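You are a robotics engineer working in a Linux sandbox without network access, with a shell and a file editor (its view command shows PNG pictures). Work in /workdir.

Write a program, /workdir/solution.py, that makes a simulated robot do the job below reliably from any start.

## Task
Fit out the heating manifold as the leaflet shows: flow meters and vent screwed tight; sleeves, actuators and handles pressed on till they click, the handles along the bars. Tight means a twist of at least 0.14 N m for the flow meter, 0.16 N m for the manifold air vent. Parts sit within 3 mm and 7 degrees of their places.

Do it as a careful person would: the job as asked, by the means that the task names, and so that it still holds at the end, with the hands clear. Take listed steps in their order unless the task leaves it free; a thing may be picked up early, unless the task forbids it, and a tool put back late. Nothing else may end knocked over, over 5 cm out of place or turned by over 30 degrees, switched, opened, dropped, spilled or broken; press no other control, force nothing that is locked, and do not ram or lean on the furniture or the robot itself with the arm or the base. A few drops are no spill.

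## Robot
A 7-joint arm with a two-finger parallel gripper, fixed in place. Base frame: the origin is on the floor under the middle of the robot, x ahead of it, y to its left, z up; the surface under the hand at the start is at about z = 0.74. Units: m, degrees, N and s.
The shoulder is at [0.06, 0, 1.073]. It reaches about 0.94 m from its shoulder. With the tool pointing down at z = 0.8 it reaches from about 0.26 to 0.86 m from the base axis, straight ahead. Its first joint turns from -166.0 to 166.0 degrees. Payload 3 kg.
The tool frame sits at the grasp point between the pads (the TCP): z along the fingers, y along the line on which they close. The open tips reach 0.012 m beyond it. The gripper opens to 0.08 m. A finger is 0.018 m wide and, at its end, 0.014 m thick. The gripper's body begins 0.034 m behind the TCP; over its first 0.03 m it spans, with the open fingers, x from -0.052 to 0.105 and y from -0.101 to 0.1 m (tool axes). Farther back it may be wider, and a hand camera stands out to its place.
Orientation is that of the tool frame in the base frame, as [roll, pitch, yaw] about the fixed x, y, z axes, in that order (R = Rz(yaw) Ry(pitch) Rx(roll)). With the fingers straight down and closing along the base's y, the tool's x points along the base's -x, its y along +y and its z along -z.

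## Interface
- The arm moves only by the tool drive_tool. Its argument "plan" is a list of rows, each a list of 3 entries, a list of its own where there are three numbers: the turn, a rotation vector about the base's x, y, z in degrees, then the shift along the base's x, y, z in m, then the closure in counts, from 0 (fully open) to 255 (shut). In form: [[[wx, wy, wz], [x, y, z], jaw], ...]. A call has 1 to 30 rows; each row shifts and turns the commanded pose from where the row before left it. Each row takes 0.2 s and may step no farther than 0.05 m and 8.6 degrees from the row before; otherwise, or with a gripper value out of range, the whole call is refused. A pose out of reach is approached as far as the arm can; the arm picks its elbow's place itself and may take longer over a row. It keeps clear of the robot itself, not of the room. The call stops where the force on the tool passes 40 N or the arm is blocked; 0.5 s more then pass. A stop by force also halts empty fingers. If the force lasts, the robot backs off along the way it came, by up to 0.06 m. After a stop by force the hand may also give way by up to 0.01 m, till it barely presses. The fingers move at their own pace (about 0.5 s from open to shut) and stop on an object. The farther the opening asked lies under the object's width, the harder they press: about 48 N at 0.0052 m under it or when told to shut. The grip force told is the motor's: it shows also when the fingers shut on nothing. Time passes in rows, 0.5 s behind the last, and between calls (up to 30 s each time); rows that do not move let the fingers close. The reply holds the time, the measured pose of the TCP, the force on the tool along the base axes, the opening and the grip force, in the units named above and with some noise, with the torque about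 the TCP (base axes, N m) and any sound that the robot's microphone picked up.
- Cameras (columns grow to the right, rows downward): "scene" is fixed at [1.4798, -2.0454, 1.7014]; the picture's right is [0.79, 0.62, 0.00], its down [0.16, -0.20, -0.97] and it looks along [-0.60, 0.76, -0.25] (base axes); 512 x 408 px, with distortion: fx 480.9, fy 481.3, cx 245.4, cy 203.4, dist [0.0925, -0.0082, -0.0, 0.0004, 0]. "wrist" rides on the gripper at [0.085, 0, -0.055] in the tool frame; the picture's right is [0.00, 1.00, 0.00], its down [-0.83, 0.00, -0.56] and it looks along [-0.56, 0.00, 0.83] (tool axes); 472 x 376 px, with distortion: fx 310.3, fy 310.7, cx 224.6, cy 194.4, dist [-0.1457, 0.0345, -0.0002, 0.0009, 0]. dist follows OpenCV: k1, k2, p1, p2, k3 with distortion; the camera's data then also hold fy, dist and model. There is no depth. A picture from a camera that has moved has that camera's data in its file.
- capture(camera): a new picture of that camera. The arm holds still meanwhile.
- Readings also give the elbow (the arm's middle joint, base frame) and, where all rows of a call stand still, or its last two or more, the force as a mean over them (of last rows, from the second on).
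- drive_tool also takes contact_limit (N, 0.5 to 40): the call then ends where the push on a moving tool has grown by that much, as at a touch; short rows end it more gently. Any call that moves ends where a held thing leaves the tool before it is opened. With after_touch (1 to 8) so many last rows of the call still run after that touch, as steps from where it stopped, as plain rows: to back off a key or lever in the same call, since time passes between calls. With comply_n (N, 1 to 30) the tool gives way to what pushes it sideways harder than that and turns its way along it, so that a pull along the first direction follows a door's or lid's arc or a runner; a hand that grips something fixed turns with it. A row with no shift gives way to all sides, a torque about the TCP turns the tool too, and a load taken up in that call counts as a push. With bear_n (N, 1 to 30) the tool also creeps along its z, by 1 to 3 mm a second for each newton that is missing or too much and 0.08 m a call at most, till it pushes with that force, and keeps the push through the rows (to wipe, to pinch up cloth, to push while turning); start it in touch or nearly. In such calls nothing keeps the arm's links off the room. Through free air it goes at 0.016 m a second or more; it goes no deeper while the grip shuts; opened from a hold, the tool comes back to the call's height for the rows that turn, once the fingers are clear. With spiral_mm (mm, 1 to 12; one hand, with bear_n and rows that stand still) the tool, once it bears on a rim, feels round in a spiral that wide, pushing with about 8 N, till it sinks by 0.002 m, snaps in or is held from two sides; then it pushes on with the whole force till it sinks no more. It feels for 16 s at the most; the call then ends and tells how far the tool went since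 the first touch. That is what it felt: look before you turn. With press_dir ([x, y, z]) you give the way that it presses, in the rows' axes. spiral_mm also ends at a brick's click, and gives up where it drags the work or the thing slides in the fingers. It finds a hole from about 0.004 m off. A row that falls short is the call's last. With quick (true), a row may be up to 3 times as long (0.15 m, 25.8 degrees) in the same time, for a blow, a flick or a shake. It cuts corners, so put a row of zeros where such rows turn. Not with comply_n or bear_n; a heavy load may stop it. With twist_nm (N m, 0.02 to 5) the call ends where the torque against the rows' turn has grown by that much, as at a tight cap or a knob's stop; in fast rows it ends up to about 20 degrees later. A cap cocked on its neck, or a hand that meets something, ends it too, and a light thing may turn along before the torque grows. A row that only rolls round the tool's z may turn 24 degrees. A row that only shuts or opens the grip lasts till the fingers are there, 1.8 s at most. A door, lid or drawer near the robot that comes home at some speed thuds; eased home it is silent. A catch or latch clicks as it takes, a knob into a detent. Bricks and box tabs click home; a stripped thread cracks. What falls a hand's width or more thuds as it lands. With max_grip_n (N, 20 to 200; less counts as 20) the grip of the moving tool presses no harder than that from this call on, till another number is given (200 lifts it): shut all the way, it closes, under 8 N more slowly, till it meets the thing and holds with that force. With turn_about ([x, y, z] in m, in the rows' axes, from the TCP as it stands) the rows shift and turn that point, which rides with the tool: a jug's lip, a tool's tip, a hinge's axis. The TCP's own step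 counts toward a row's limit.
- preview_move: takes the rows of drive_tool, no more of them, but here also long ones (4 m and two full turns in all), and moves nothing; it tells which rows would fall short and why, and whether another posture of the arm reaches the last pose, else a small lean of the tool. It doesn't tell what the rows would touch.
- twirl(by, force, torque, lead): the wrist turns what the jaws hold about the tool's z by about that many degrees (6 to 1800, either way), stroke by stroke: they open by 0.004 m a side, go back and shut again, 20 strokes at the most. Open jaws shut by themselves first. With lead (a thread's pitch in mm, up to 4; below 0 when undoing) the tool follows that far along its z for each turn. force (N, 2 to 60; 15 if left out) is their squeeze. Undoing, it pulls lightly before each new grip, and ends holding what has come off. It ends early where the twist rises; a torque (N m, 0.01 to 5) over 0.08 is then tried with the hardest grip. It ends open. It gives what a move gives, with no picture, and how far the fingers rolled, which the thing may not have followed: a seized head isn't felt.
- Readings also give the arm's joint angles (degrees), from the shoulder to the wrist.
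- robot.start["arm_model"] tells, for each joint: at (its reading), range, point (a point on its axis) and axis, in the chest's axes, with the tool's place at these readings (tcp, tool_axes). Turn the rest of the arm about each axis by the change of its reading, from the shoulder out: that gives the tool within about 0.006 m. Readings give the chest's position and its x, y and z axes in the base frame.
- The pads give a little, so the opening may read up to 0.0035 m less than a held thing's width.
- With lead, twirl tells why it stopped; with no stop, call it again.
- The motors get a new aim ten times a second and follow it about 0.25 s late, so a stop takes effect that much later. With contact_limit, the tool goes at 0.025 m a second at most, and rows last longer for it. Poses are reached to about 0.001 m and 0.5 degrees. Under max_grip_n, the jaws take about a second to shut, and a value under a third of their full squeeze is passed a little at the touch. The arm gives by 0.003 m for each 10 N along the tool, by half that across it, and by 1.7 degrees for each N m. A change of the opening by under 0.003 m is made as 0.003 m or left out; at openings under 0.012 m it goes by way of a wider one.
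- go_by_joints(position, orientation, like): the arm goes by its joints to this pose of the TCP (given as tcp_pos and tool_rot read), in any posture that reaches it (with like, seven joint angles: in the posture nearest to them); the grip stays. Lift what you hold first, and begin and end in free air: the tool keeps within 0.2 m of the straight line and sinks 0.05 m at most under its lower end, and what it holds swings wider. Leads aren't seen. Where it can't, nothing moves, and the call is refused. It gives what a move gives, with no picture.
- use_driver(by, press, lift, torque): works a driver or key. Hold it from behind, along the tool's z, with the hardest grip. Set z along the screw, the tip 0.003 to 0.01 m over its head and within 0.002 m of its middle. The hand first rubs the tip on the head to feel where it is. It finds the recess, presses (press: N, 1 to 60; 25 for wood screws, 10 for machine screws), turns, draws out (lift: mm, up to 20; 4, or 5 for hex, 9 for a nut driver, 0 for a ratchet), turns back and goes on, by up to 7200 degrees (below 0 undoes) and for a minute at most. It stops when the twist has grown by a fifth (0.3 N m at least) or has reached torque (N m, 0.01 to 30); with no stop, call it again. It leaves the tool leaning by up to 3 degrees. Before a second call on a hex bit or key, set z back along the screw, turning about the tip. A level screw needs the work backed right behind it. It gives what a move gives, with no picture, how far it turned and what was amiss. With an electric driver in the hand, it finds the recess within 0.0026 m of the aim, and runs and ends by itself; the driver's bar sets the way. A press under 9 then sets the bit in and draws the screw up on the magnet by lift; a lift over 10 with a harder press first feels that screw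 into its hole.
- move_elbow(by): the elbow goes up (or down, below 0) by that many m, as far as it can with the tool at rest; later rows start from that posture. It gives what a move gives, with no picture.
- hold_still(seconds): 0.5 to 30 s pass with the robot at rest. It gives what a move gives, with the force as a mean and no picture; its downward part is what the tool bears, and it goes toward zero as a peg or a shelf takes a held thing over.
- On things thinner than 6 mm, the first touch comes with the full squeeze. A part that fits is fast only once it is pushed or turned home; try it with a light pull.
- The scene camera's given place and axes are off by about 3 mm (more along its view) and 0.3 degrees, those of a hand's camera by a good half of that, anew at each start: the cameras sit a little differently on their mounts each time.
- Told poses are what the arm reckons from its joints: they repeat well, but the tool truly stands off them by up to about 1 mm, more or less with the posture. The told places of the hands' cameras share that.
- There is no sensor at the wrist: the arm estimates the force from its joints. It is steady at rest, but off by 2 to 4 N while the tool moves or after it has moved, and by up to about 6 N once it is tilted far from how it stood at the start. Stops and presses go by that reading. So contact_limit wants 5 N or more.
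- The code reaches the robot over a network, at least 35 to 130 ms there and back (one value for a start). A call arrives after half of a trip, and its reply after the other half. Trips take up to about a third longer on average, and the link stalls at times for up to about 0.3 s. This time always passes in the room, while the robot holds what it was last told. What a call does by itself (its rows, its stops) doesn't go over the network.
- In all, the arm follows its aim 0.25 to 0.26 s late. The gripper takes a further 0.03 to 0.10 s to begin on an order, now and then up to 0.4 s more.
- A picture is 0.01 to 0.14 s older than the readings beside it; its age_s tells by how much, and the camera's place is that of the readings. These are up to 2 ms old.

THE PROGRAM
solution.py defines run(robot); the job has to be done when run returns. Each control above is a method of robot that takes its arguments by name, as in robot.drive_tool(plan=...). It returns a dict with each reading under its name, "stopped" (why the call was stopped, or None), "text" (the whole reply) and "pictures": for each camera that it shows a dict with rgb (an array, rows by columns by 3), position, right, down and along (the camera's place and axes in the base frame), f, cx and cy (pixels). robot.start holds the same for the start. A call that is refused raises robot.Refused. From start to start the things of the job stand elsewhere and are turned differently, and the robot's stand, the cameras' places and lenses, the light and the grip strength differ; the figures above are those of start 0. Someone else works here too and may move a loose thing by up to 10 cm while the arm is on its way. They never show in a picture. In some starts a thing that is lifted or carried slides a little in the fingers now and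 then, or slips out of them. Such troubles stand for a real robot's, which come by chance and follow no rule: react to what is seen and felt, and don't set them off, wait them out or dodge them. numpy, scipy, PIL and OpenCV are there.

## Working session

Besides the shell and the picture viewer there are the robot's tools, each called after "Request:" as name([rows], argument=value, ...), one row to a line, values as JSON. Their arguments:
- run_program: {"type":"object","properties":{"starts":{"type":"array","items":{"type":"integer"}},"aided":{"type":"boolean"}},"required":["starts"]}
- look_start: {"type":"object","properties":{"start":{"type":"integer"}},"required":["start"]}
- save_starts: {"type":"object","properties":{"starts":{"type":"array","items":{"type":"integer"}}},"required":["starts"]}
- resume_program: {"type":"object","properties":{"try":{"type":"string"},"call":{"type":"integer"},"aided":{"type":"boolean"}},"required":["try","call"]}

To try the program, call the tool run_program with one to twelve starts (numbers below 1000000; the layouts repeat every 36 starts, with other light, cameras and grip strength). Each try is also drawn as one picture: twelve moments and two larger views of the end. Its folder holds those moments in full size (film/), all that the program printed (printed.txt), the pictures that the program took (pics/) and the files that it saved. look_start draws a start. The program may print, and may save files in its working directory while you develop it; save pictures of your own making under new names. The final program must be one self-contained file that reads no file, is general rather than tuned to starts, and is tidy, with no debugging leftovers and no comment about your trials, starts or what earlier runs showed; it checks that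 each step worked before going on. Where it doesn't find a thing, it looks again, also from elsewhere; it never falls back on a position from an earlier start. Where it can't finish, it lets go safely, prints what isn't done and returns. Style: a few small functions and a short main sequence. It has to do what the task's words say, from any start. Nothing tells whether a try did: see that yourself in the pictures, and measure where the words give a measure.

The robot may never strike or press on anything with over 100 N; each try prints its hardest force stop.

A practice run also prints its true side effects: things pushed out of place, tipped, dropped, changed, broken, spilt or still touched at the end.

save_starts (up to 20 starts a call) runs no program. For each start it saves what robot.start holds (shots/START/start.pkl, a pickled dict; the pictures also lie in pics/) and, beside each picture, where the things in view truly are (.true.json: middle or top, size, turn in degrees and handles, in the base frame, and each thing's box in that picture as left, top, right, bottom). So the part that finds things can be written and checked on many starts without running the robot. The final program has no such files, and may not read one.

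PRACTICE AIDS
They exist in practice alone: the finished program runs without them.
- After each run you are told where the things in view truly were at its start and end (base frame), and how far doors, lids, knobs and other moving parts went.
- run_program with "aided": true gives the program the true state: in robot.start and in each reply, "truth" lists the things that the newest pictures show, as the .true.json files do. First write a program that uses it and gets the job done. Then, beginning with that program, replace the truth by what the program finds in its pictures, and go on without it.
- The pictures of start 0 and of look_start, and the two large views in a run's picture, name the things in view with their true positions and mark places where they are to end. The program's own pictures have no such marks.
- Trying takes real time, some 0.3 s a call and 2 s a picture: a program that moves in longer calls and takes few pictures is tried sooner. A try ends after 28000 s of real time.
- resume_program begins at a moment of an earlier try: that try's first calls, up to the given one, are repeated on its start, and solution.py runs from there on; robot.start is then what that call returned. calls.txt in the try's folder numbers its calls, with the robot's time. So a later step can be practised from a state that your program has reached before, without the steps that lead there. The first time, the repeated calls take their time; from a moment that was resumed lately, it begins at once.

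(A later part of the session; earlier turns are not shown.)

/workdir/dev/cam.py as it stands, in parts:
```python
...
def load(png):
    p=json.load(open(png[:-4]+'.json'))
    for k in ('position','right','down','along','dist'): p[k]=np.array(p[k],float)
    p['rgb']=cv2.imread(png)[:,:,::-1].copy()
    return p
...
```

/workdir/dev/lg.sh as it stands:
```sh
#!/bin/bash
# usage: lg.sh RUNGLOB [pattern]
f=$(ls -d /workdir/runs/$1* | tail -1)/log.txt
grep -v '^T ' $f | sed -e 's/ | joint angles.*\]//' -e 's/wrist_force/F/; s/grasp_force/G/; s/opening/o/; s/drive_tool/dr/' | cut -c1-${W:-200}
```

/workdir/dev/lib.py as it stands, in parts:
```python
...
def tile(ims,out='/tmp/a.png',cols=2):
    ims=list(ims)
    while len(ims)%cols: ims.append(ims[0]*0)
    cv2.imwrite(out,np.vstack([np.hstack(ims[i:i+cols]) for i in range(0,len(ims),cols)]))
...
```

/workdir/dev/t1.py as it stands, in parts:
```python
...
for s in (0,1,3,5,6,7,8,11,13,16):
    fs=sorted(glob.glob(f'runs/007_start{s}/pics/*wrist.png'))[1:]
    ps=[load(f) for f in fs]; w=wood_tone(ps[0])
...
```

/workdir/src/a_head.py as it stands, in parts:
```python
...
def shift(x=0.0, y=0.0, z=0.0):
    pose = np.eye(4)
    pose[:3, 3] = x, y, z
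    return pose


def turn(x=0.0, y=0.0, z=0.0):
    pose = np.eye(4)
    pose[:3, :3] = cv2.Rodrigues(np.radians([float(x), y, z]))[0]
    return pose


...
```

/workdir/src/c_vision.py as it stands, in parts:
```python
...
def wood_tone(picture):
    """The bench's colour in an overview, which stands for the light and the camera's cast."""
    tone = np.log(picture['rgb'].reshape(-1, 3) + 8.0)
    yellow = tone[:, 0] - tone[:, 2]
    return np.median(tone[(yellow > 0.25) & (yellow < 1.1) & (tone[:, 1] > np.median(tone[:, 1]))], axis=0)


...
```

```bash
cd /workdir && W=190 dev/lg.sh 010 | grep -v '^# scan' | sed -n '14,150p'
```

```text
12 capture
# calibration [0.62, 0.67, 0.68, 0.66, 0.62]
# measured <540.6 357.3 739.8 y-44.9 l0.0> [0.86, -0.5, -0.44, -0.14, 0.08, -0.03]
13 dr {'plan': 13} t=23.7 p=[229.0, 625.7, 1067.0] r=[-179.8, -33.9, -44.7] F: [0.8, 1.0, 0.1] | o: 0.08 | G: 0.1
14 capture
# board 0.56 <245.1 537.1 757.8 y-15.0 l0.0>
# recognise valve insert 0.82 0.38 <162.8 482.2 757.8 y-13.5 l0.0> | err [-0.2, -1.8, -0.2] yaw -14.0 tilt 0
# recognise valve insert 0.80 0.36 <229.2 465.3 757.8 y5.7 l0.0> | err [0.2, -1.7, -0.2] yaw 3.0 tilt 0
# recognise valve insert 0.81 0.27 <295.6 448.3 757.8 y-43.5 l0.0> | err [0.6, -1.7, -0.2] yaw 20.0 tilt 0
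# recognise flow meter 0.49 0.59 <180.7 549.1 757.8 y-13.0 l0.0> | err [0.7, -0.9, -0.2] yaw -14.0 tilt 0
# recognise flow meter 0.38 0.80 <245.9 531.8 757.8 y-21.3 l0.0> | err [-0.1, -1.2, -0.2] yaw -14.0 tilt 0
# recognise flow meter 0.30 0.75 <312.7 514.1 757.8 y-12.3 l0.0> | err [0.7, -1.9, -0.2] yaw -14.0 tilt 0
# recognise red thermometer 0.77 0.69 <196.5 614.9 757.8 y-21.6 l0.0> | err [-0.5, -1.1, 0.0] yaw -14.0 tilt 0
# recognise blue thermometer 0.74 0.78 <262.7 597.8 757.8 y-14.9 l0.0> | err [-0.3, -1.2, 0.0] yaw -14.0 tilt 0
# recognise air vent 0.39 0.65 <328.1 581.8 757.8 y-3.1 l0.0> | err [-0.9, -0.2, 0.2] yaw -14.0 tilt 0
# recognise red handle 0.34 0.18 <158.2 285.1 739.8 y145.1 l0.0> | err [-351.8, 130.1, -0.3] yaw -64.0 tilt 0
# recognise red handle 0.32 0.22 <125.0 317.4 739.8 y147.3 l0.0> | err [-385.0, 162.4, -0.3] yaw -64.0 tilt 0
# recognise red handle 0.33 0.17 <149.6 293.1 739.8 y145.6 l0.0> | err [-360.4, 138.1, -0.3] yaw -64.0 tilt 0
# recognise red handle 0.30 0.17 <116.1 330.0 739.8 y141.2 l0.0> | err [-393.9, 175.0, -0.3] yaw -64.0 tilt 0
# recognise red handle 0.25 0.19 <98.2 341.6 739.8 y151.9 l0.0> | err [-411.8, 186.6, -0.3] yaw -64.0 tilt 0
15 dr {'plan': 15} t=31.0 p=[654.7, 243.7, 1066.7] r=[179.5, -34.4, -45.0] F: [1.1, 2.2, -0.4] | o: 0.08 | G: 0.0
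16 capture
# recognise sleeve 0.81 0.73 <635.0 178.7 739.8 y-1.3 l0.0> | err [0.0, -1.3, -0.3] yaw -66.0 tilt 0
# recognise sleeve 0.79 0.79 <640.2 85.5 739.8 y-11.5 l0.0> | err [0.2, -1.5, -0.3] yaw -36.0 tilt 0
# recognise sleeve 0.80 0.61 <710.1 244.9 739.8 y12.0 l0.0> | err [0.1, -0.1, -0.3] yaw -79.0 tilt 0
# recognise actuator 0.88 0.72 <789.3 218.7 739.8 y0.4 l0.0> | err [-0.7, -0.3, 0.2] yaw -72.0 tilt 0
# recognise actuator 0.85 0.69 <793.8 344.1 739.8 y-0.4 l0.0> | err [-0.2, -0.9, 0.2] yaw -76.0 tilt 0
# recognise actuator 0.83 0.65 <879.3 297.8 739.8 y-0.5 l0.0> | err [-0.7, -0.2, 0.2] yaw -61.0 tilt 0
# recognise blue handle 0.75 0.53 <636.7 -9.8 739.8 y112.2 l0.0> | err [0.7, -0.8, -0.3] yaw -67.0 tilt 0
# recognise red handle 0.81 0.62 <509.6 153.5 739.8 y116.7 l0.0> | err [-0.4, -1.5, -0.3] yaw -64.0 tilt 0
# plan valve insert 2.47 <229.2 465.3 772.8 y65.7 l180> 0.00 38
17 dr {'plan': 15} t=36.5 p=[228.4, 465.3, 837.6] r=[-179.7, 0.1, -114.5] F: [1.8, 0.4, 1.0] | o: 0.0384 | G: 0.1
18 capture
# recognise valve insert 0.75 0.55 <229.3 467.8 757.8 y3.0 l0.0> | err [0.3, 0.8, -0.2] yaw 3.0 tilt 0
# plan valve insert 2.61 <229.3 467.8 772.8 y63.0 l180> 0.00 38
19 dr {'plan': 2} t=37.9 p=[229.9, 467.8, 812.8] r=[-179.8, -0.2, -116.9] F: [1.4, 0.2, 0.8] | o: 0.0384 | G: 0.1
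20 dr {'plan': 1} t=38.8 p=[230.0, 467.4, 812.8] r=[179.7, 0.0, -116.9] F: [1.3, -0.3, -0.4] | o: 0.0384 | G: 0.2
21 dr {'plan': 1} t=39.6 p=[228.8, 467.9, 812.8] r=[179.7, 0.0, -116.9] F: [0.6, -0.6, -0.7] | o: 0.0384 | G: 0.0
22 dr {'plan': 1} t=40.5 p=[228.9, 468.0, 812.8] r=[-179.6, 0.2, -116.9] F: [0.8, 0.2, -0.3] | o: 0.0384 | G: 0.1
23 dr {'plan': 1} t=41.3 p=[229.6, 467.4, 812.8] r=[-179.8, -0.2, -117.4] F: [0.8, -0.3, -0.5] | o: 0.0384 | G: 0.0
24 dr {'plan': 10, 'contact_limit': 7} t=44.0 p=[229.6, 467.0, 773.1] r=[179.7, 0.0, -116.9] F: [1.4, -0.3, 1.3] | o: 0.0384 | G: 0.0
25 dr {'plan': 1, 'max_grip_n': 45} t=45.0 p=[229.6, 466.9, 773.2] r=[179.7, 0.0, -116.9] F: [1.3, -0.4, 1.2] | mean force: [1.29, -0.34, 1.35] | o: 0.0194 | G: 48.3
26 dr {'plan': 5} t=46.6 p=[229.6, 467.9, 969.8] r=[179.9, -0.1, -116.8] F: [1.6, -0.1, -0.9] | o: 0.0194 | G: 47.9
27 dr {'plan': 13} t=49.9 p=[617.4, 354.6, 903.1] r=[179.9, 0.3, -44.8] F: [0.5, -0.5, 0.9] | o: 0.0194 | G: 47.7
28 capture
# held 0.40 <617.5 353.6 886.3 y75.2 l7.1> slid <-0.5 0.7 1.5 y0.1 l7.4> | err [0.2, -0.2, -0.7] yaw 75.0 tilt 0
# seat 0.61 <0.3 -0.4 -0.2 y0.0 l0.0>
29 dr {'plan': 2} t=51.6 p=[616.8, 354.5, 867.1] r=[179.1, 7.3, -44.7] F: [0.4, 0.3, 0.1] | o: 0.0194 | G: 47.7
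30 dr {'plan': 1} t=52.5 p=[618.1, 354.2, 865.7] r=[178.9, 7.3, -44.7] F: [1.1, -0.7, -0.8] | o: 0.0194 | G: 48.3
31 dr {'plan': 1} t=53.3 p=[617.3, 354.7, 868.3] r=[179.4, 7.2, -45.1] F: [1.0, -0.8, -1.3] | o: 0.0194 | G: 47.9
32 dr {'plan': 1} t=54.1 p=[617.4, 354.5, 866.9] r=[179.5, 7.7, -44.6] F: [1.3, -0.6, -0.4] | o: 0.0194 | G: 48.0
33 dr {'plan': 6, 'contact_limit': 7} t=56.2 p=[618.5, 353.6, 851.0] r=[179.4, 7.4, -44.7] F: [2.3, -1.2, 0.4] | o: 0.0194 | G: 48.3 | stopped in row 6: the force on the tool changed by as m
# gap 2.69 <2.2 0.0 1.3 y0.1 l0.1>
34 dr {'plan': 1} t=57.3 p=[618.0, 354.4, 851.3] r=[-180.0, 7.8, -44.6] F: [1.5, -0.5, 0.8] | mean force: [1.87, -0.79, 0.6] | o: 0.0304 | G: 0.1
35 dr {'plan': 1} t=58.2 p=[617.2, 354.1, 876.9] r=[-180.0, 7.8, -44.6] F: [1.8, 0.4, 0.7] | o: 0.0304 | G: 0.1
36 dr {'plan': 2} t=59.3 p=[617.0, 354.1, 925.8] r=[179.8, 7.8, -44.6] F: [1.4, -0.3, -0.8] | o: 0.08 | G: 0.1
37 capture
# check 0.53 <1.0 1.8 -0.3 y-2.8 l0.9>
# plan valve insert 3.82 <162.8 482.2 772.8 y46.5 l180> 0.00 38
38 dr {'plan': 16} t=63.9 p=[163.0, 482.8, 837.8] r=[-179.9, -0.3, -133.3] F: [1.3, 0.2, 0.2] | o: 0.0384 | G: 0.0
39 capture
# recognise valve insert 0.75 0.56 <163.6 484.8 757.8 y-14.4 l0.0> | err [0.6, 0.8, -0.2] yaw -14.0 tilt 0
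# plan valve insert 3.87 <163.6 484.8 772.8 y45.6 l180> 0.00 38
40 dr {'plan': 2} t=65.3 p=[164.8, 484.8, 812.6] r=[-179.9, 0.2, -134.6] F: [1.1, 0.8, 0.5] | o: 0.0384 | G: 0.0
41 dr {'plan': 1} t=66.2 p=[163.3, 484.8, 813.0] r=[-179.9, 0.2, -134.6] F: [1.4, 0.3, 1.1] | o: 0.0384 | G: 0.2
42 dr {'plan': 11, 'contact_limit': 7} t=69.0 p=[162.9, 484.4, 772.6] r=[179.7, -0.1, -134.5] F: [1.8, -0.4, -0.2] | o: 0.0384 | G: 0.0
43 dr {'plan': 1, 'max_grip_n': 45} t=70.1 p=[162.9, 484.4, 772.6] r=[179.7, 0.0, -134.5] F: [1.9, -0.4, -0.1] | mean force: [1.88, -0.53, -0.15] | o: 0.0194 | G: 47.7
44 dr {'plan': 5} t=71.7 p=[162.8, 483.9, 969.9] r=[-179.9, -0.4, -134.4] F: [1.3, 0.4, 0.2] | o: 0.0194 | G: 47.9
45 dr {'plan': 15} t=75.6 p=[578.2, 394.6, 902.1] r=[179.4, 0.0, -45.1] F: [1.0, 0.8, -0.6] | o: 0.0194 | G: 48.0
46 capture
# held 0.45 <579.2 393.4 888.9 y74.9 l0.5> slid <2.4 -0.0 -1.5 y0.0 l0.2> | err [0.2, -0.6, 1.9] yaw 75.0 tilt 0
# seat 0.61 <0.1 -0.1 -0.3 y0.0 l0.0>
47 dr {'plan': 2} t=77.3 p=[577.2, 395.0, 864.0] r=[180.0, -0.1, -44.7] F: [1.5, -0.2, 0.2] | o: 0.0194 | G: 48.2
48 dr {'plan': 1} t=78.1 p=[575.5, 395.2, 863.3] r=[179.8, -0.6, -45.1] F: [0.7, -0.1, -0.1] | o: 0.0194 | G: 47.8
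49 dr {'plan': 1} t=79.0 p=[576.4, 395.2, 863.2] r=[179.9, 0.0, -45.2] F: [0.7, 0.2, -1.1] | o: 0.0194 | G: 48.4
50 dr {'plan': 6, 'contact_limit': 7} t=81.2 p=[576.7, 394.6, 846.5] r=[179.9, -0.1, -45.1] F: [0.8, -1.1, 0.5] | o: 0.0194 | G: 48.1 | stopped in row 6: the force on the tool changed by as 
# gap 1.72 <-1.9 3.4 1.5 y-0.1 l0.2>
51 dr {'plan': 1} t=82.4 p=[576.7, 394.6, 846.5] r=[179.9, -0.1, -45.2] F: [0.8, -0.8, 0.0] | mean force: [0.87, -0.78, 0.0] | o: 0.0304 | G: 0.1
52 dr {'plan': 1} t=83.2 p=[576.4, 394.5, 870.7] r=[179.8, -0.1, -45.1] F: [0.8, -1.0, 0.0] | o: 0.0304 | G: 0.0
53 dr {'plan': 2} t=84.8 p=[576.4, 394.9, 921.3] r=[179.9, -0.1, -45.1] F: [1.2, 1.1, 0.0] | o: 0.0798 | G: 0.0
54 capture
# check 0.54 <0.6 1.5 0.2 y0.0 l0.3>
# plan valve insert 13.46 <295.6 448.3 772.8 y136.5 l180> 0.00 32
55 dr {'plan': 12} t=88.4 p=[295.6, 448.2, 838.4] r=[179.9, 0.0, -43.2] F: [1.5, 0.2, 0.1] | o: 0.0323 | G: 0.2
56 capture
# recognise valve insert 0.77 0.56 <293.8 450.8 757.8 y-40.9 l0.0> | err [-1.2, 0.8, -0.2] yaw 20.0 tilt 0
# plan valve insert 41.57 <293.8 450.8 772.8 y139.1 l180> 0.00 28
57 dr {'plan': 2} t=89.9 p=[294.0, 451.0, 812.8] r=[179.9, 0.0, -41.2] F: [0.9, -0.1, 0.6] | o: 0.0283 | G: 0.1
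58 dr {'plan': 10, 'contact_limit': 7} t=92.5 p=[294.0, 451.1, 772.2] r=[179.9, 0.0, -40.7] F: [1.6, 0.5, -0.3] | o: 0.0283 | G: 0.2
59 dr {'plan': 1, 'max_grip_n': 45} t=93.5 p=[294.0, 451.0, 772.2] r=[179.9, 0.0, -40.7] F: [1.4, 0.4, -0.3] | mean force: [1.47, 0.46, -0.3] | o: 0.0194 | G: 48.1
60 dr {'plan': 5} t=95.2 p=[293.8, 450.2, 970.7] r=[-179.7, -0.1, -40.7] F: [0.7, -0.7, -0.6] | o: 0.0194 | G: 47.5
61 dr {'plan': 9} t=97.7 p=[539.0, 433.7, 901.4] r=[179.9, 0.1, -44.6] F: [0.1, -0.2, -0.5] | o: 0.0194 | G: 48.0
62 capture
# held 0.42 <538.2 433.6 886.3 y-44.9 l1.0> slid <-0.3 0.6 0.7 y0.0 l0.8> | err [-1.7, 0.6, -0.7] yaw 16.0 tilt 0
# seat 0.61 <0.1 -0.2 -0.2 y-0.0 l0.0>
63 dr {'plan': 2} t=99.4 p=[539.2, 433.1, 866.0] r=[179.8, -0.8, -44.6] F: [1.4, -0.3, 1.6] | o: 0.0194 | G: 47.6
64 dr {'plan': 6, 'contact_limit': 7} t=101.6 p=[537.8, 433.7, 846.3] r=[179.7, -0.7, -44.6] F: [-1.7, 2.5, 1.3] | o: 0.0194 | G: 47.6 | stopped in row 6: the force on the tool changed by as
# gap -0.39 <-3.8 -0.1 1.8 y0.1 l0.2>
65 dr {'plan': 1} t=102.6 p=[538.7, 432.6, 846.2] r=[179.7, -0.7, -44.6] F: [0.2, 0.8, 0.2] | mean force: [-0.27, 1.14, 0.35] | o: 0.0304 | G: 0.1
66 dr {'plan': 1} t=103.5 p=[538.4, 432.6, 871.7] r=[179.6, -0.7, -44.6] F: [2.1, 0.8, 0.3] | o: 0.0304 | G: 0.1
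67 dr {'plan': 2} t=104.5 p=[538.3, 432.8, 921.5] r=[-179.9, -0.8, -45.0] F: [0.8, 0.7, 0.4] | o: 0.0795 | G: 0.0
68 capture
# check 0.56 <-0.5 -0.1 -0.1 y0.3 l0.2>
# plan flow meter 0.06 <312.7 514.1 786.8 y110.0 l180> 0.00 32
69 dr {'plan': 11} t=108.4 p=[312.7, 514.0, 851.3] r=[179.7, -0.2, -69.9] F: [0.4, -0.1, 1.0] | o: 0.0319 | G: 0.1
70 capture
# recognise flow meter 0.54 0.50 <311.3 516.3 757.8 y-0.5 l0.0> | err [-0.7, 0.3, -0.2] yaw -14.0 tilt 0
# plan flow meter 0.05 <311.3 516.3 786.8 y110.0 l180> 0.00 32
71 dr {'plan': 2} t=110.0 p=[311.4, 516.3, 826.9] r=[-179.8, 0.0, -69.9] F: [0.3, 0.3, 0.7] | o: 0.0319 | G: 0.0
72 dr {'plan': 11, 'contact_limit': 7} t=112.8 p=[311.8, 516.8, 787.8] r=[-179.8, 0.0, -69.9] F: [0.9, -0.2, 0.8] | o: 0.0319 | G: 0.0
73 dr {'plan': 1, 'max_grip_n': 45} t=113.8 p=[311.0, 516.2, 787.9] r=[179.8, -0.2, -69.9] F: [0.4, -0.9, 2.2] | mean force: [0.67, -0.54, 1.34] | o: 0.0138 | G: 48.3
74 dr {'plan': 5} t=115.5 p=[311.3, 515.7, 970.0] r=[179.7, 0.0, -69.9] F: [0.8, -0.4, -0.3] | o: 0.0138 | G: 48.2
75 dr {'plan': 11} t=118.4 p=[542.8, 280.8, 913.4] r=[-179.5, 0.1, -39.7] F: [0.4, -0.4, 0.1] | o: 0.0138 | G: 47.7
76 capture
# held 0.51 <543.2 280.9 884.5 y29.7 l1.4> slid <0.7 -0.1 -1.1 y-0.0 l1.3> | err [0.5, -0.5, 1.5] yaw 16.0 tilt 0
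# seat 0.60 <-0.0 -0.3 -0.1 y0.0 l0.0>
77 dr {'plan': 2} t=120.0 p=[542.3, 283.0, 877.1] r=[-179.7, -1.1, -39.0] F: [1.1, -0.7, 0.6] | o: 0.0138 | G: 48.1
78 dr {'plan': 1} t=120.8 p=[540.8, 281.6, 875.9] r=[-179.8, -1.1, -39.5] F: [1.1, -0.3, -0.1] | o: 0.0138 | G: 47.8
79 dr {'plan': 1} t=121.7 p=[542.3, 281.6, 877.1] r=[-179.4, -1.7, -39.4] F: [1.2, 0.4, -0.8] | o: 0.0138 | G: 47.9
80 dr {'plan': 1} t=122.5 p=[541.9, 282.1, 875.9] r=[-179.8, -1.1, -39.5] F: [2.3, -0.5, -0.1] | o: 0.0138 | G: 47.7
81 dr {'plan': 5, 'contact_limit': 7} t=124.1 p=[542.6, 281.8, 866.3] r=[-179.7, -1.1, -39.4] F: [4.8, 2.0, -1.8] | o: 0.0138 | G: 48.4 | stopped in row 5: the force on the tool changed by a
# gap 5.64 <-2.0 1.1 7.1 y-0.1 l0.2>
82 dr {'plan': 1} t=124.9 p=[541.8, 281.2, 866.3] r=[-179.7, -1.1, -39.4] F: [1.1, -0.9, -0.6] | mean force: [1.61, -0.4, -0.85] | o: 0.0248 | G: 0.0
83 dr {'plan': 6} t=126.7 p=[542.4, 281.6, 911.7] r=[179.8, 0.0, -44.6] F: [1.1, 0.6, -0.6] | o: 0.0248 | G: 0.2
84 dr {'plan': 12, 'contact_limit': 7} t=129.8 p=[542.5, 282.0, 865.8] r=[179.8, 0.0, -45.1] F: [0.9, 0.7, 0.4] | o: 0.0248 | G: 0.1
85 twirl {'by': 1800, 'force': 20, 'torque': 0.24, 'lead': 1.5} t=191.8 p=[542.7, 280.6, 860.8] r=[-179.8, -0.5, 73.8] F: [-0.1, -0.1, 0.9] | mean force: [0.08, -0.28, 0.8] | o: 0.023 | G: 0
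# twirl None <542.7 280.6 860.8 y-106.2 l179>
86 twirl {'by': 1800, 'force': 20, 'torque': 0.24, 'lead': 1.5} t=211.9 p=[543.1, 281.8, 861.5] r=[179.7, -1.0, 159.0] F: [-0.4, -2.6, 3.0] | o: 0.014 | G: 48.0 | stopped: the force on the t
# twirl the force on the tool passed its limit at 40 N (the readings are from after the stop); the commanded pose is now the measured one <543.1 281.8 861.5 y-21.0 l179>
87 twirl {'by': 1800, 'force': 20, 'torque': 0.24, 'lead': 1.5} t=239.0 p=[543.2, 281.9, 861.3] r=[179.3, -0.2, -144.3] F: [0.3, 0.3, -0.6] | mean force: [0.15, 0.11, -0.54] | o: 0.0238 | G:
# twirl the twist at the wrist rose to the torque asked for <543.2 281.9 861.3 y35.7 l179>
88 dr {'plan': 1} t=239.9 p=[542.8, 281.9, 885.9] r=[179.3, -0.1, -144.3] F: [0.4, 0.3, -1.0] | o: 0.0238 | G: 0.1
89 dr {'plan': 2} t=241.4 p=[543.1, 281.7, 936.2] r=[179.3, -0.1, -144.3] F: [0.8, 0.1, 1.4] | o: 0.08 | G: 0.2
90 capture
# check 0.49 <1.1 0.2 0.7 y-9.8 l1.2>
# plan flow meter 0.13 <180.7 549.1 786.8 y120.0 l180> 0.00 32
91 dr {'plan': 16} t=246.1 p=[180.1, 550.1, 852.2] r=[179.9, 0.0, -59.9] F: [0.6, 0.3, 0.5] | o: 0.0324 | G: 0.1
```

View /workdir/runs/010_start0/film.png

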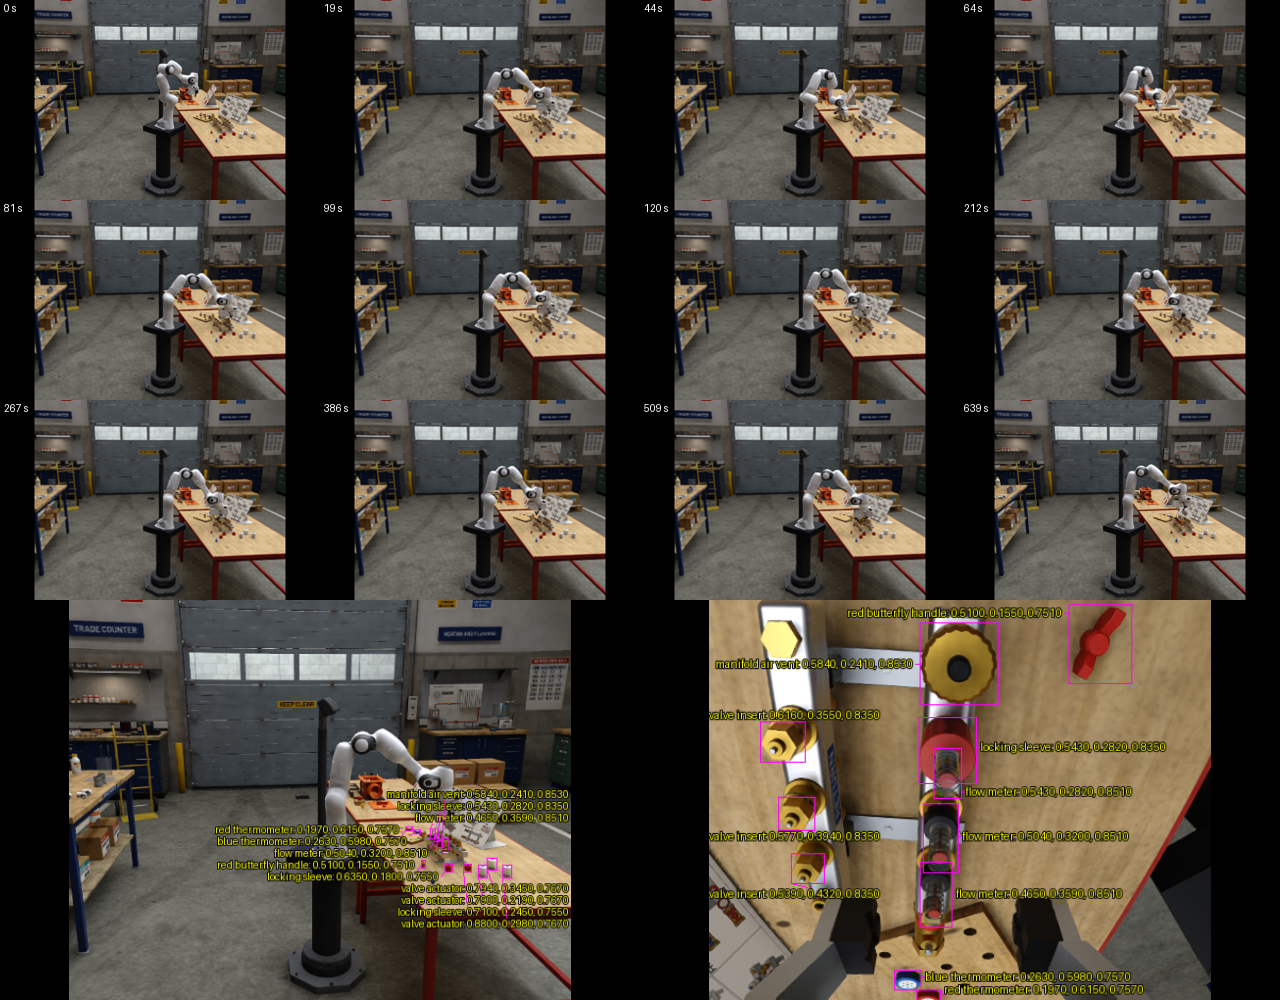

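```bash
cd /workdir && W=260 dev/lg.sh 010 | grep -v '^# scan' | sed -n '150,400p' | grep -E '^#|twirl|^1[67][0-9]' | cut -c1-250; grep -E '^8[567] ' runs/010_start0/log.txt | cut -c150-700
```

```text
# recognise flow meter 0.61 0.55 <179.0 550.3 757.8 y-10.4 l0.0> | err [-1.0, 0.3, -0.2] yaw -14.0 tilt 0
# plan flow meter 0.14 <179.0 550.3 786.8 y120.0 l180> 0.00 32
# held 0.52 <503.4 319.4 884.0 y0.1 l1.2> slid <-0.3 0.3 -0.7 y0.0 l1.1> | err [-0.4, 0.8, 0.0] yaw -4.0 tilt 1
# seat 0.62 <-0.0 -0.0 0.2 y0.0 l0.0>
# gap 9.36 <-8.4 -5.7 16.5 y-0.2 l0.7>
# gap 4.86 <-7.9 -6.9 11.9 y-0.2 l0.7>
111 twirl {'by': 1800, 'force': 20, 'torque': 0.24, 'lead': 1.5} t=334.3 p=[503.8, 317.4, 862.4] r=[179.9, 0.3, 74.3] F: [-0.2, 0.5, -0.4] | mean force: [-0.33, -0.13, -0.25] | o: 0.023 | G: 0.1 | fingers rolled: 1140.0 | strokes: 7
# twirl None <503.8 317.4 862.4 y-105.7 l180>
112 twirl {'by': 1800, 'force': 20, 'torque': 0.24, 'lead': 1.5} t=364.6 p=[504.2, 320.5, 864.3] r=[179.9, -0.7, 147.4] F: [1.3, 1.1, 0.1] | mean force: [1.31, 1.03, -0.09] | o: 0.0437 | G: 0.1 | fingers rolled: 135.0 | strokes: 3 | stopped: the twis
# twirl the twist at the wrist rose to the torque asked for <504.2 320.5 864.3 y-32.6 l179>
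# check 0.52 <-0.3 0.0 1.3 y-8.3 l0.8>
# plan flow meter 0.21 <245.9 531.8 786.8 y120.0 l180> 0.00 32
# recognise flow meter 0.59 0.51 <245.0 533.4 757.8 y-13.2 l0.0> | err [-1.0, 0.4, -0.2] yaw -14.0 tilt 0
# plan flow meter 0.21 <245.0 533.4 786.8 y120.0 l180> 0.00 32
# held 0.51 <465.1 359.1 884.2 y-0.2 l0.9> slid <0.7 0.4 -0.2 y-0.0 l0.8> | err [-0.7, -0.0, 0.2] yaw -1.0 tilt 0
# seat 0.61 <0.1 0.0 0.1 y0.0 l0.0>
# gap 4.99 <-2.2 2.9 4.8 y-0.3 l0.0>
132 twirl {'by': 1800, 'force': 20, 'torque': 0.24, 'lead': 1.5} t=457.4 p=[465.3, 359.2, 860.8] r=[-179.9, -0.7, 124.6] F: [-0.3, -0.5, -0.1] | o: 0.014 | G: 48.1 | stopped: the force on the tool passed its limit at 40 N (the readings are from after
# twirl the force on the tool passed its limit at 40 N (the readings are from after the stop); the commanded pose is now the measured one <465.3 359.2 860.8 y-55.4 l179>
133 twirl {'by': 1800, 'force': 20, 'torque': 0.24, 'lead': 1.5} t=483.2 p=[462.5, 360.3, 860.9] r=[179.6, -0.5, 161.1] F: [0.7, -0.1, 0.0] | mean force: [0.54, -0.05, -0.27] | o: 0.0239 | G: 0.0 | fingers rolled: 171.0 | strokes: 3 | stopped: the tw
# twirl the twist at the wrist rose to the torque asked for <462.5 360.3 860.9 y-18.9 l179>
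# check 0.57 <-0.0 0.2 0.9 y7.4 l0.7>
# plan air vent 0.01 <328.1 581.8 787.8 y110.0 l180> 0.00 52
# recognise air vent 0.81 0.56 <328.2 581.8 757.8 y-9.3 l0.0> | err [-0.8, -0.2, 0.2] yaw -14.0 tilt 0
# plan air vent 0.01 <328.2 581.8 787.8 y110.0 l180> 0.00 52
# held 0.41 <583.4 241.4 885.5 y15.0 l0.6> slid <-1.2 0.4 -0.4 y0.0 l0.4> | err [-0.8, 0.2, -0.2] yaw 10.0 tilt 1
# seat 0.60 <0.3 0.0 0.0 y-0.0 l0.0>
# gap 9.23 <5.8 6.8 2.9 y-0.0 l0.6>
# gap 3.73 <4.0 9.3 -2.0 y-0.4 l0.5>
158 twirl {'by': 1800, 'force': 20, 'torque': 0.26, 'lead': 1.5} t=606.7 p=[584.1, 240.7, 862.7] r=[-179.6, -0.7, -164.9] F: [1.2, 0.1, 0.9] | mean force: [1.11, 0.11, 0.85] | o: 0.052 | G: 0.1 | fingers rolled: 1076.0 | strokes: 8 | stopped: the twi
# twirl the twist at the wrist rose to the torque asked for <584.1 240.7 862.7 y15.1 l179>
160 dr {'plan': 2} t=609.1 p=[583.9, 240.3, 937.0] r=[-179.6, -0.7, -164.8] F: [1.7, 0.1, 0.3] | o: 0.08 | G: 0.0
161 capture
# check 0.59 <1.4 0.1 -0.8 y-0.3 l1.0>
# plan sleeve 0.17 <640.2 85.5 771.8 y50.0 l180> 0.00 52
162 dr {'plan': 9} t=612.6 p=[640.7, 85.2, 837.5] r=[-179.9, -0.2, -130.4] F: [2.0, 0.9, 0.9] | o: 0.052 | G: 0.0
163 capture
# recognise sleeve 0.88 0.81 <640.3 86.6 739.8 y-14.7 l0.0> | err [0.3, -0.4, -0.3] yaw -36.0 tilt 0
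# plan sleeve 0.17 <640.3 86.6 771.8 y50.0 l180> 0.00 52
164 dr {'plan': 2} t=614.1 p=[640.6, 86.7, 812.2] r=[179.9, 0.3, -129.9] F: [1.4, 0.4, 0.2] | o: 0.052 | G: 0.0
165 dr {'plan': 11, 'contact_limit': 7} t=617.0 p=[639.8, 87.3, 771.0] r=[179.9, -0.2, -129.9] F: [1.9, 0.9, 1.4] | o: 0.052 | G: 0.0
166 dr {'plan': 1, 'max_grip_n': 45} t=618.5 p=[639.8, 87.2, 771.1] r=[179.9, -0.2, -129.9] F: [1.9, 1.0, 1.4] | mean force: [1.8, 1.01, 1.45] | o: 0.0326 | G: 48.4
167 dr {'plan': 5} t=620.1 p=[639.6, 86.6, 969.9] r=[179.8, -0.3, -129.9] F: [0.8, 1.1, -1.4] | o: 0.0326 | G: 47.7
168 dr {'plan': 14} t=623.7 p=[543.1, 283.5, 926.8] r=[-179.8, -0.1, -40.3] F: [1.3, -0.7, -0.2] | o: 0.0326 | G: 48.0
169 capture
# held 0.71 <542.5 283.1 894.8 y74.9 l0.6> slid <-0.1 0.8 0.9 y0.0 l0.4> | err [-0.4, -0.0, -0.3] yaw 53.0 tilt 0
# seat 0.50 <0.1 0.0 0.1 y0.0 l0.0>
170 dr {'plan': 2} t=625.3 p=[543.2, 281.7, 890.7] r=[179.6, -0.5, -39.9] F: [1.5, -0.1, 1.1] | o: 0.0326 | G: 48.4
171 dr {'plan': 1} t=626.1 p=[542.9, 281.6, 890.6] r=[-180.0, -0.6, -40.4] F: [1.1, 0.5, 0.7] | o: 0.0326 | G: 48.2
172 dr {'plan': 1} t=626.9 p=[544.3, 282.6, 890.4] r=[179.5, -0.5, -39.9] F: [1.3, 0.0, 0.8] | o: 0.0326 | G: 47.6
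173 dr {'plan': 1} t=627.8 p=[543.4, 281.8, 891.9] r=[-179.9, -0.6, -40.4] F: [1.5, 0.1, 1.1] | o: 0.0326 | G: 48.6
174 dr {'plan': 1} t=628.6 p=[542.9, 282.9, 890.6] r=[179.5, -0.5, -39.9] F: [1.5, 0.3, 0.0] | o: 0.0326 | G: 47.8
175 dr {'plan': 11, 'contact_limit': 7} t=631.8 p=[543.1, 282.1, 852.5] r=[179.9, -0.5, -39.9] F: [1.9, 0.2, 1.2] | o: 0.0326 | G: 48.6 | stopped in row 11: the force on the tool changed by as much as was asked; the commanded pose now lies on the row
# gap 0.53 <1.2 -0.3 -0.4 y0.2 l0.1>
176 dr {'plan': 12, 'bear_n': 20} t=634.8 p=[542.7, 282.1, 851.4] r=[180.0, -0.5, -40.0] F: [-6.9, -5.5, 20.5] | mean force: [-5.7, -4.7, 18.6] | o: 0.0326 | G: 47.9 | heard: snap
# press 20 True <542.2 281.5 819.4 y75.2 l0.2>
177 dr {'plan': 1} t=636.6 p=[542.6, 282.1, 851.4] r=[180.0, -0.5, -39.9] F: [2.5, 0.8, 0.0] | mean force: [2.23, 0.59, 0.16] | o: 0.0436 | G: 0.1
178 dr {'plan': 1} t=637.4 p=[543.1, 282.6, 868.0] r=[180.0, -0.5, -39.9] F: [1.1, 0.4, 0.5] | o: 0.0436 | G: 0.1
179 dr {'plan': 3} t=638.7 p=[542.8, 282.1, 970.4] r=[179.9, -0.5, -40.0] F: [0.7, -0.3, 0.2] | o: 0.0436 | G: 0.1
 | mean force: [0.08, -0.28, 0.8] | opening: 0.023 | grasp_force: 0.1 | joint angles: [66.5, 25.3, -35.8, 124.9, 25.6, 36.7, 118.7] | fingers rolled: 1140.0 | strokes: 7
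 | opening: 0.014 | grasp_force: 48.0 | joint angles: [44.4, 21.2, -14.0, 125.0, 10.5, 35.2, 43.7] | stopped: the force on the tool passed its limit at 40 N (the readings are from after the stop); the commanded pose is now the measured one | fingers rolled: 134.0 | strokes: 2
 | mean force: [0.15, 0.11, -0.54] | opening: 0.0238 | grasp_force: 0.1 | joint angles: [41.2, 20.9, -10.8, 125.2, 7.9, 34.7, -11.2] | fingers rolled: 120.0 | strokes: 4 | stopped: the twist at the wrist rose to the torque asked for
```

```bash
cd /workdir && for d in runs/007_*; do echo $d $(stat -c %y $d/printed.txt | cut -c12-19) $(ls -lt --time-style=full-iso $d/pics | tail -1 | cut -c40-70) $(tail -1 $d/calls.txt | cut -c1-60); done; ls -l --time-style=full-iso runs/010_start0 | cut -c30-; sed -n '84,90p' runs/010_start0/calls.txt | cut -c1-200; grep -E '^(9[6-9]|10[0-9]|110) ' runs/010_start0/log.txt | sed -e 's/ | joint angles.*\]//' | cut -c1-330
```

```text
runs/007_start0 09:10:12 -01 00:00:00.000000000 +0000 01 9 12.8 s capture
runs/007_start1 09:10:56 -01 00:00:00.000000000 +0000 01 9 11.0 s capture
runs/007_start11 09:10:13 -01 00:00:00.000000000 +0000 01 9 14.2 s capture
runs/007_start13 09:10:12 -01 00:00:00.000000000 +0000 01 9 13.6 s capture
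runs/007_start16 09:10:36 -01 00:00:00.000000000 +0000 01 9 12.9 s capture
runs/007_start3 09:10:13 -01 00:00:00.000000000 +0000 01 9 13.6 s capture
runs/007_start5 09:10:35 -01 00:00:00.000000000 +0000 01 9 11.1 s capture
runs/007_start6 09:10:38 -01 00:00:00.000000000 +0000 01 9 13.0 s capture
runs/007_start7 09:10:37 -01 00:00:00.000000000 +0000 01 9 12.1 s capture
runs/007_start8 09:11:01 -01 00:00:00.000000000 +0000 01 9 13.4 s capture

809 1970-01-01 00:00:00.000000000 +0000 calls.txt
096 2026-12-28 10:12:03.437650733 +0000 film
738 1970-01-01 00:00:00.000000000 +0000 film.png
661 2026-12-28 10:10:55.702344350 +0000 log.txt
096 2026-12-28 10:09:52.438803470 +0000 pics
166 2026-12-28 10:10:55.702344350 +0000 printed.txt
357 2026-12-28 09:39:38.981423285 +0000 solution.py
84 129.8 s drive_tool
85 191.8 s twirl
86 211.9 s twirl
87 239.0 s twirl
88 239.9 s drive_tool
89 241.4 s drive_tool
90 241.5 s capture
96 drive_tool {'plan': 10, 'contact_limit': 7} t=252.1 p=[179.2, 550.7, 786.8] r=[179.9, 0.0, -59.9] wrist_force: [1.1, -0.7, 0.7] | opening: 0.0324 | grasp_force: 0.1
97 drive_tool {'plan': 1, 'max_grip_n': 45} t=253.1 p=[179.2, 550.5, 786.7] r=[179.9, 0.0, -59.9] wrist_force: [0.7, -0.4, 0.9] | mean force: [0.93, -0.41, 0.81] | opening: 0.014 | grasp_force: 47.6
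98 drive_tool {'plan': 5} t=254.9 p=[179.0, 550.3, 970.7] r=[179.9, 0.0, -59.9] wrist_force: [0.8, 0.5, 0.4] | opening: 0.014 | grasp_force: 47.8
99 drive_tool {'plan': 12} t=258.1 p=[504.0, 320.2, 912.3] r=[179.8, -0.3, -49.4] wrist_force: [0.0, 0.8, 0.2] | opening: 0.014 | grasp_force: 48.1
100 capture
101 drive_tool {'plan': 2} t=259.8 p=[503.4, 320.9, 875.8] r=[-178.9, 0.1, -49.5] wrist_force: [1.6, 0.1, 1.2] | opening: 0.014 | grasp_force: 48.3
102 drive_tool {'plan': 1} t=260.6 p=[504.8, 321.2, 875.9] r=[-178.9, 0.1, -49.5] wrist_force: [0.7, -0.8, 1.3] | opening: 0.014 | grasp_force: 48.1
103 drive_tool {'plan': 1} t=261.5 p=[503.9, 320.3, 876.9] r=[-178.9, 0.1, -49.4] wrist_force: [0.7, -0.4, 1.4] | opening: 0.014 | grasp_force: 47.6
104 drive_tool {'plan': 1} t=262.3 p=[503.7, 321.0, 875.7] r=[-179.3, -0.2, -49.0] wrist_force: [1.3, -0.5, 0.8] | opening: 0.014 | grasp_force: 47.8
105 drive_tool {'plan': 1} t=263.1 p=[504.3, 321.0, 877.1] r=[-179.2, -0.2, -49.6] wrist_force: [1.1, 0.0, 0.5] | opening: 0.014 | grasp_force: 48.3
106 drive_tool {'plan': 5, 'contact_limit': 7} t=264.6 p=[503.7, 321.3, 869.6] r=[-179.7, -0.1, -49.6] wrist_force: [-1.2, 0.0, 1.1] | opening: 0.014 | grasp_force: 48.0 | stopped in row 4: the force on the tool changed by as much as was asked; the commanded pose now lies on the row's line, as far along as the tool got
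107 drive_tool {'plan': 3, 'bear_n': 12, 'spiral_mm': 4, 'press_dir': [0, 0, -1]} t=267.2 p=[503.3, 321.1, 865.1] r=[-179.7, -0.2, -49.6] wrist_force: [0.2, 0.5, 0.8] | mean force: [-1.55, -0.16, 8.09] | opening: 0.014 | grasp_force: 48.6 | stopped in row 3: it sank and bears again, or is held from two sides; the commanded pose 
108 drive_tool {'plan': 2, 'contact_limit': 7} t=268.3 p=[503.3, 321.2, 865.1] r=[-179.7, -0.2, -49.6] wrist_force: [0.1, -0.2, 1.2] | opening: 0.014 | grasp_force: 48.4 | stopped in row 2: the force on the tool changed by as much as was asked; the commanded pose now lies on the row's line, as far along as the tool got
109 drive_tool {'plan': 1} t=269.2 p=[503.3, 321.1, 865.0] r=[-179.7, -0.2, -49.6] wrist_force: [0.0, -0.1, 0.2] | mean force: [0.08, 0.03, 0.38] | opening: 0.025 | grasp_force: 0.0
110 drive_tool {'plan': 1, 'contact_limit': 7} t=270.0 p=[504.3, 320.4, 866.0] r=[179.4, -0.1, -45.0] wrist_force: [0.6, 0.5, 1.0] | opening: 0.025 | grasp_force: 0.0
```

```bash
cd /workdir && ls runs/010_start0/pics | grep png | tr '\n' ' '; cat > dev/rl.py <<'E'
from lib import *
import re,os
def runlog(run):
    """list of dicts for each capture: n, file, truth, opening, notes"""
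    d=sorted(glob.glob(f'/workdir/runs/{run}*'))[-1]; fs=sorted(glob.glob(d+'/pics/*wrist.png'))[1:]; caps=[]; o=80; mount=[0]*6
    for l in open(d+'/log.txt'):
        m=re.search(r'opening: ([\d.]+)',l)
        if m: o=float(m.group(1))*1000
        if re.match(r'\d+ capture',l): caps.append(dict(n=int(l.split()[0]),file=fs[len(caps)] if len(caps)<len(fs) else None,opening=o,notes=[],truth=[]))
        elif l.startswith('T '): caps[-1]['truth']=json.loads(l[2:])
        elif l.startswith('# ') and caps:
            caps[-1]['notes'].append(l[2:].strip())
            if l.startswith('# measured'):
                mount=json.loads(l[l.index('['):]); m=re.search(r'<(\S+) (\S+) (\S+) y(\S+)',l); x,y,z,a=map(float,m.groups()); man=shift(x,y,z)@turn(z=a)
    return caps,mount,man,wood_tone(load(fs[0]))
E
cat > dev/t.py <<'E'
from rl import *
caps,mount,man,wood=runlog('010')
ims=[]
for c in caps:
    if any(n.startswith('held') for n in c['notes']):
        im=cv2.imread(c['file'])[216:376,125:325]; ims.append(cv2.resize(im,None,fx=2.2,fy=2.2,interpolation=cv2.INTER_CUBIC))
tile(ims,cols=4)
E
python3 dev/t.py
```

```text
000_scene.png 000_wrist.png 002_wrist.png 005_wrist.png 007_wrist.png 010_wrist.png 012_wrist.png 015_wrist.png 017_wrist.png 020_wrist.png 023_wrist.png 035_wrist.png 045_wrist.png 048_wrist.png 057_wrist.png 066_wrist.png 069_wrist.png 076_wrist.png 083_wrist.png 086_wrist.png 093_wrist.png 112_wrist.png 114_wrist.png 123_wrist.png 141_wrist.png 143_wrist.png 153_wrist.png 165_wrist.png 167_wrist.png 176_wrist.png 192_wrist.png 194_wrist.png 200_wrist.png 
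```

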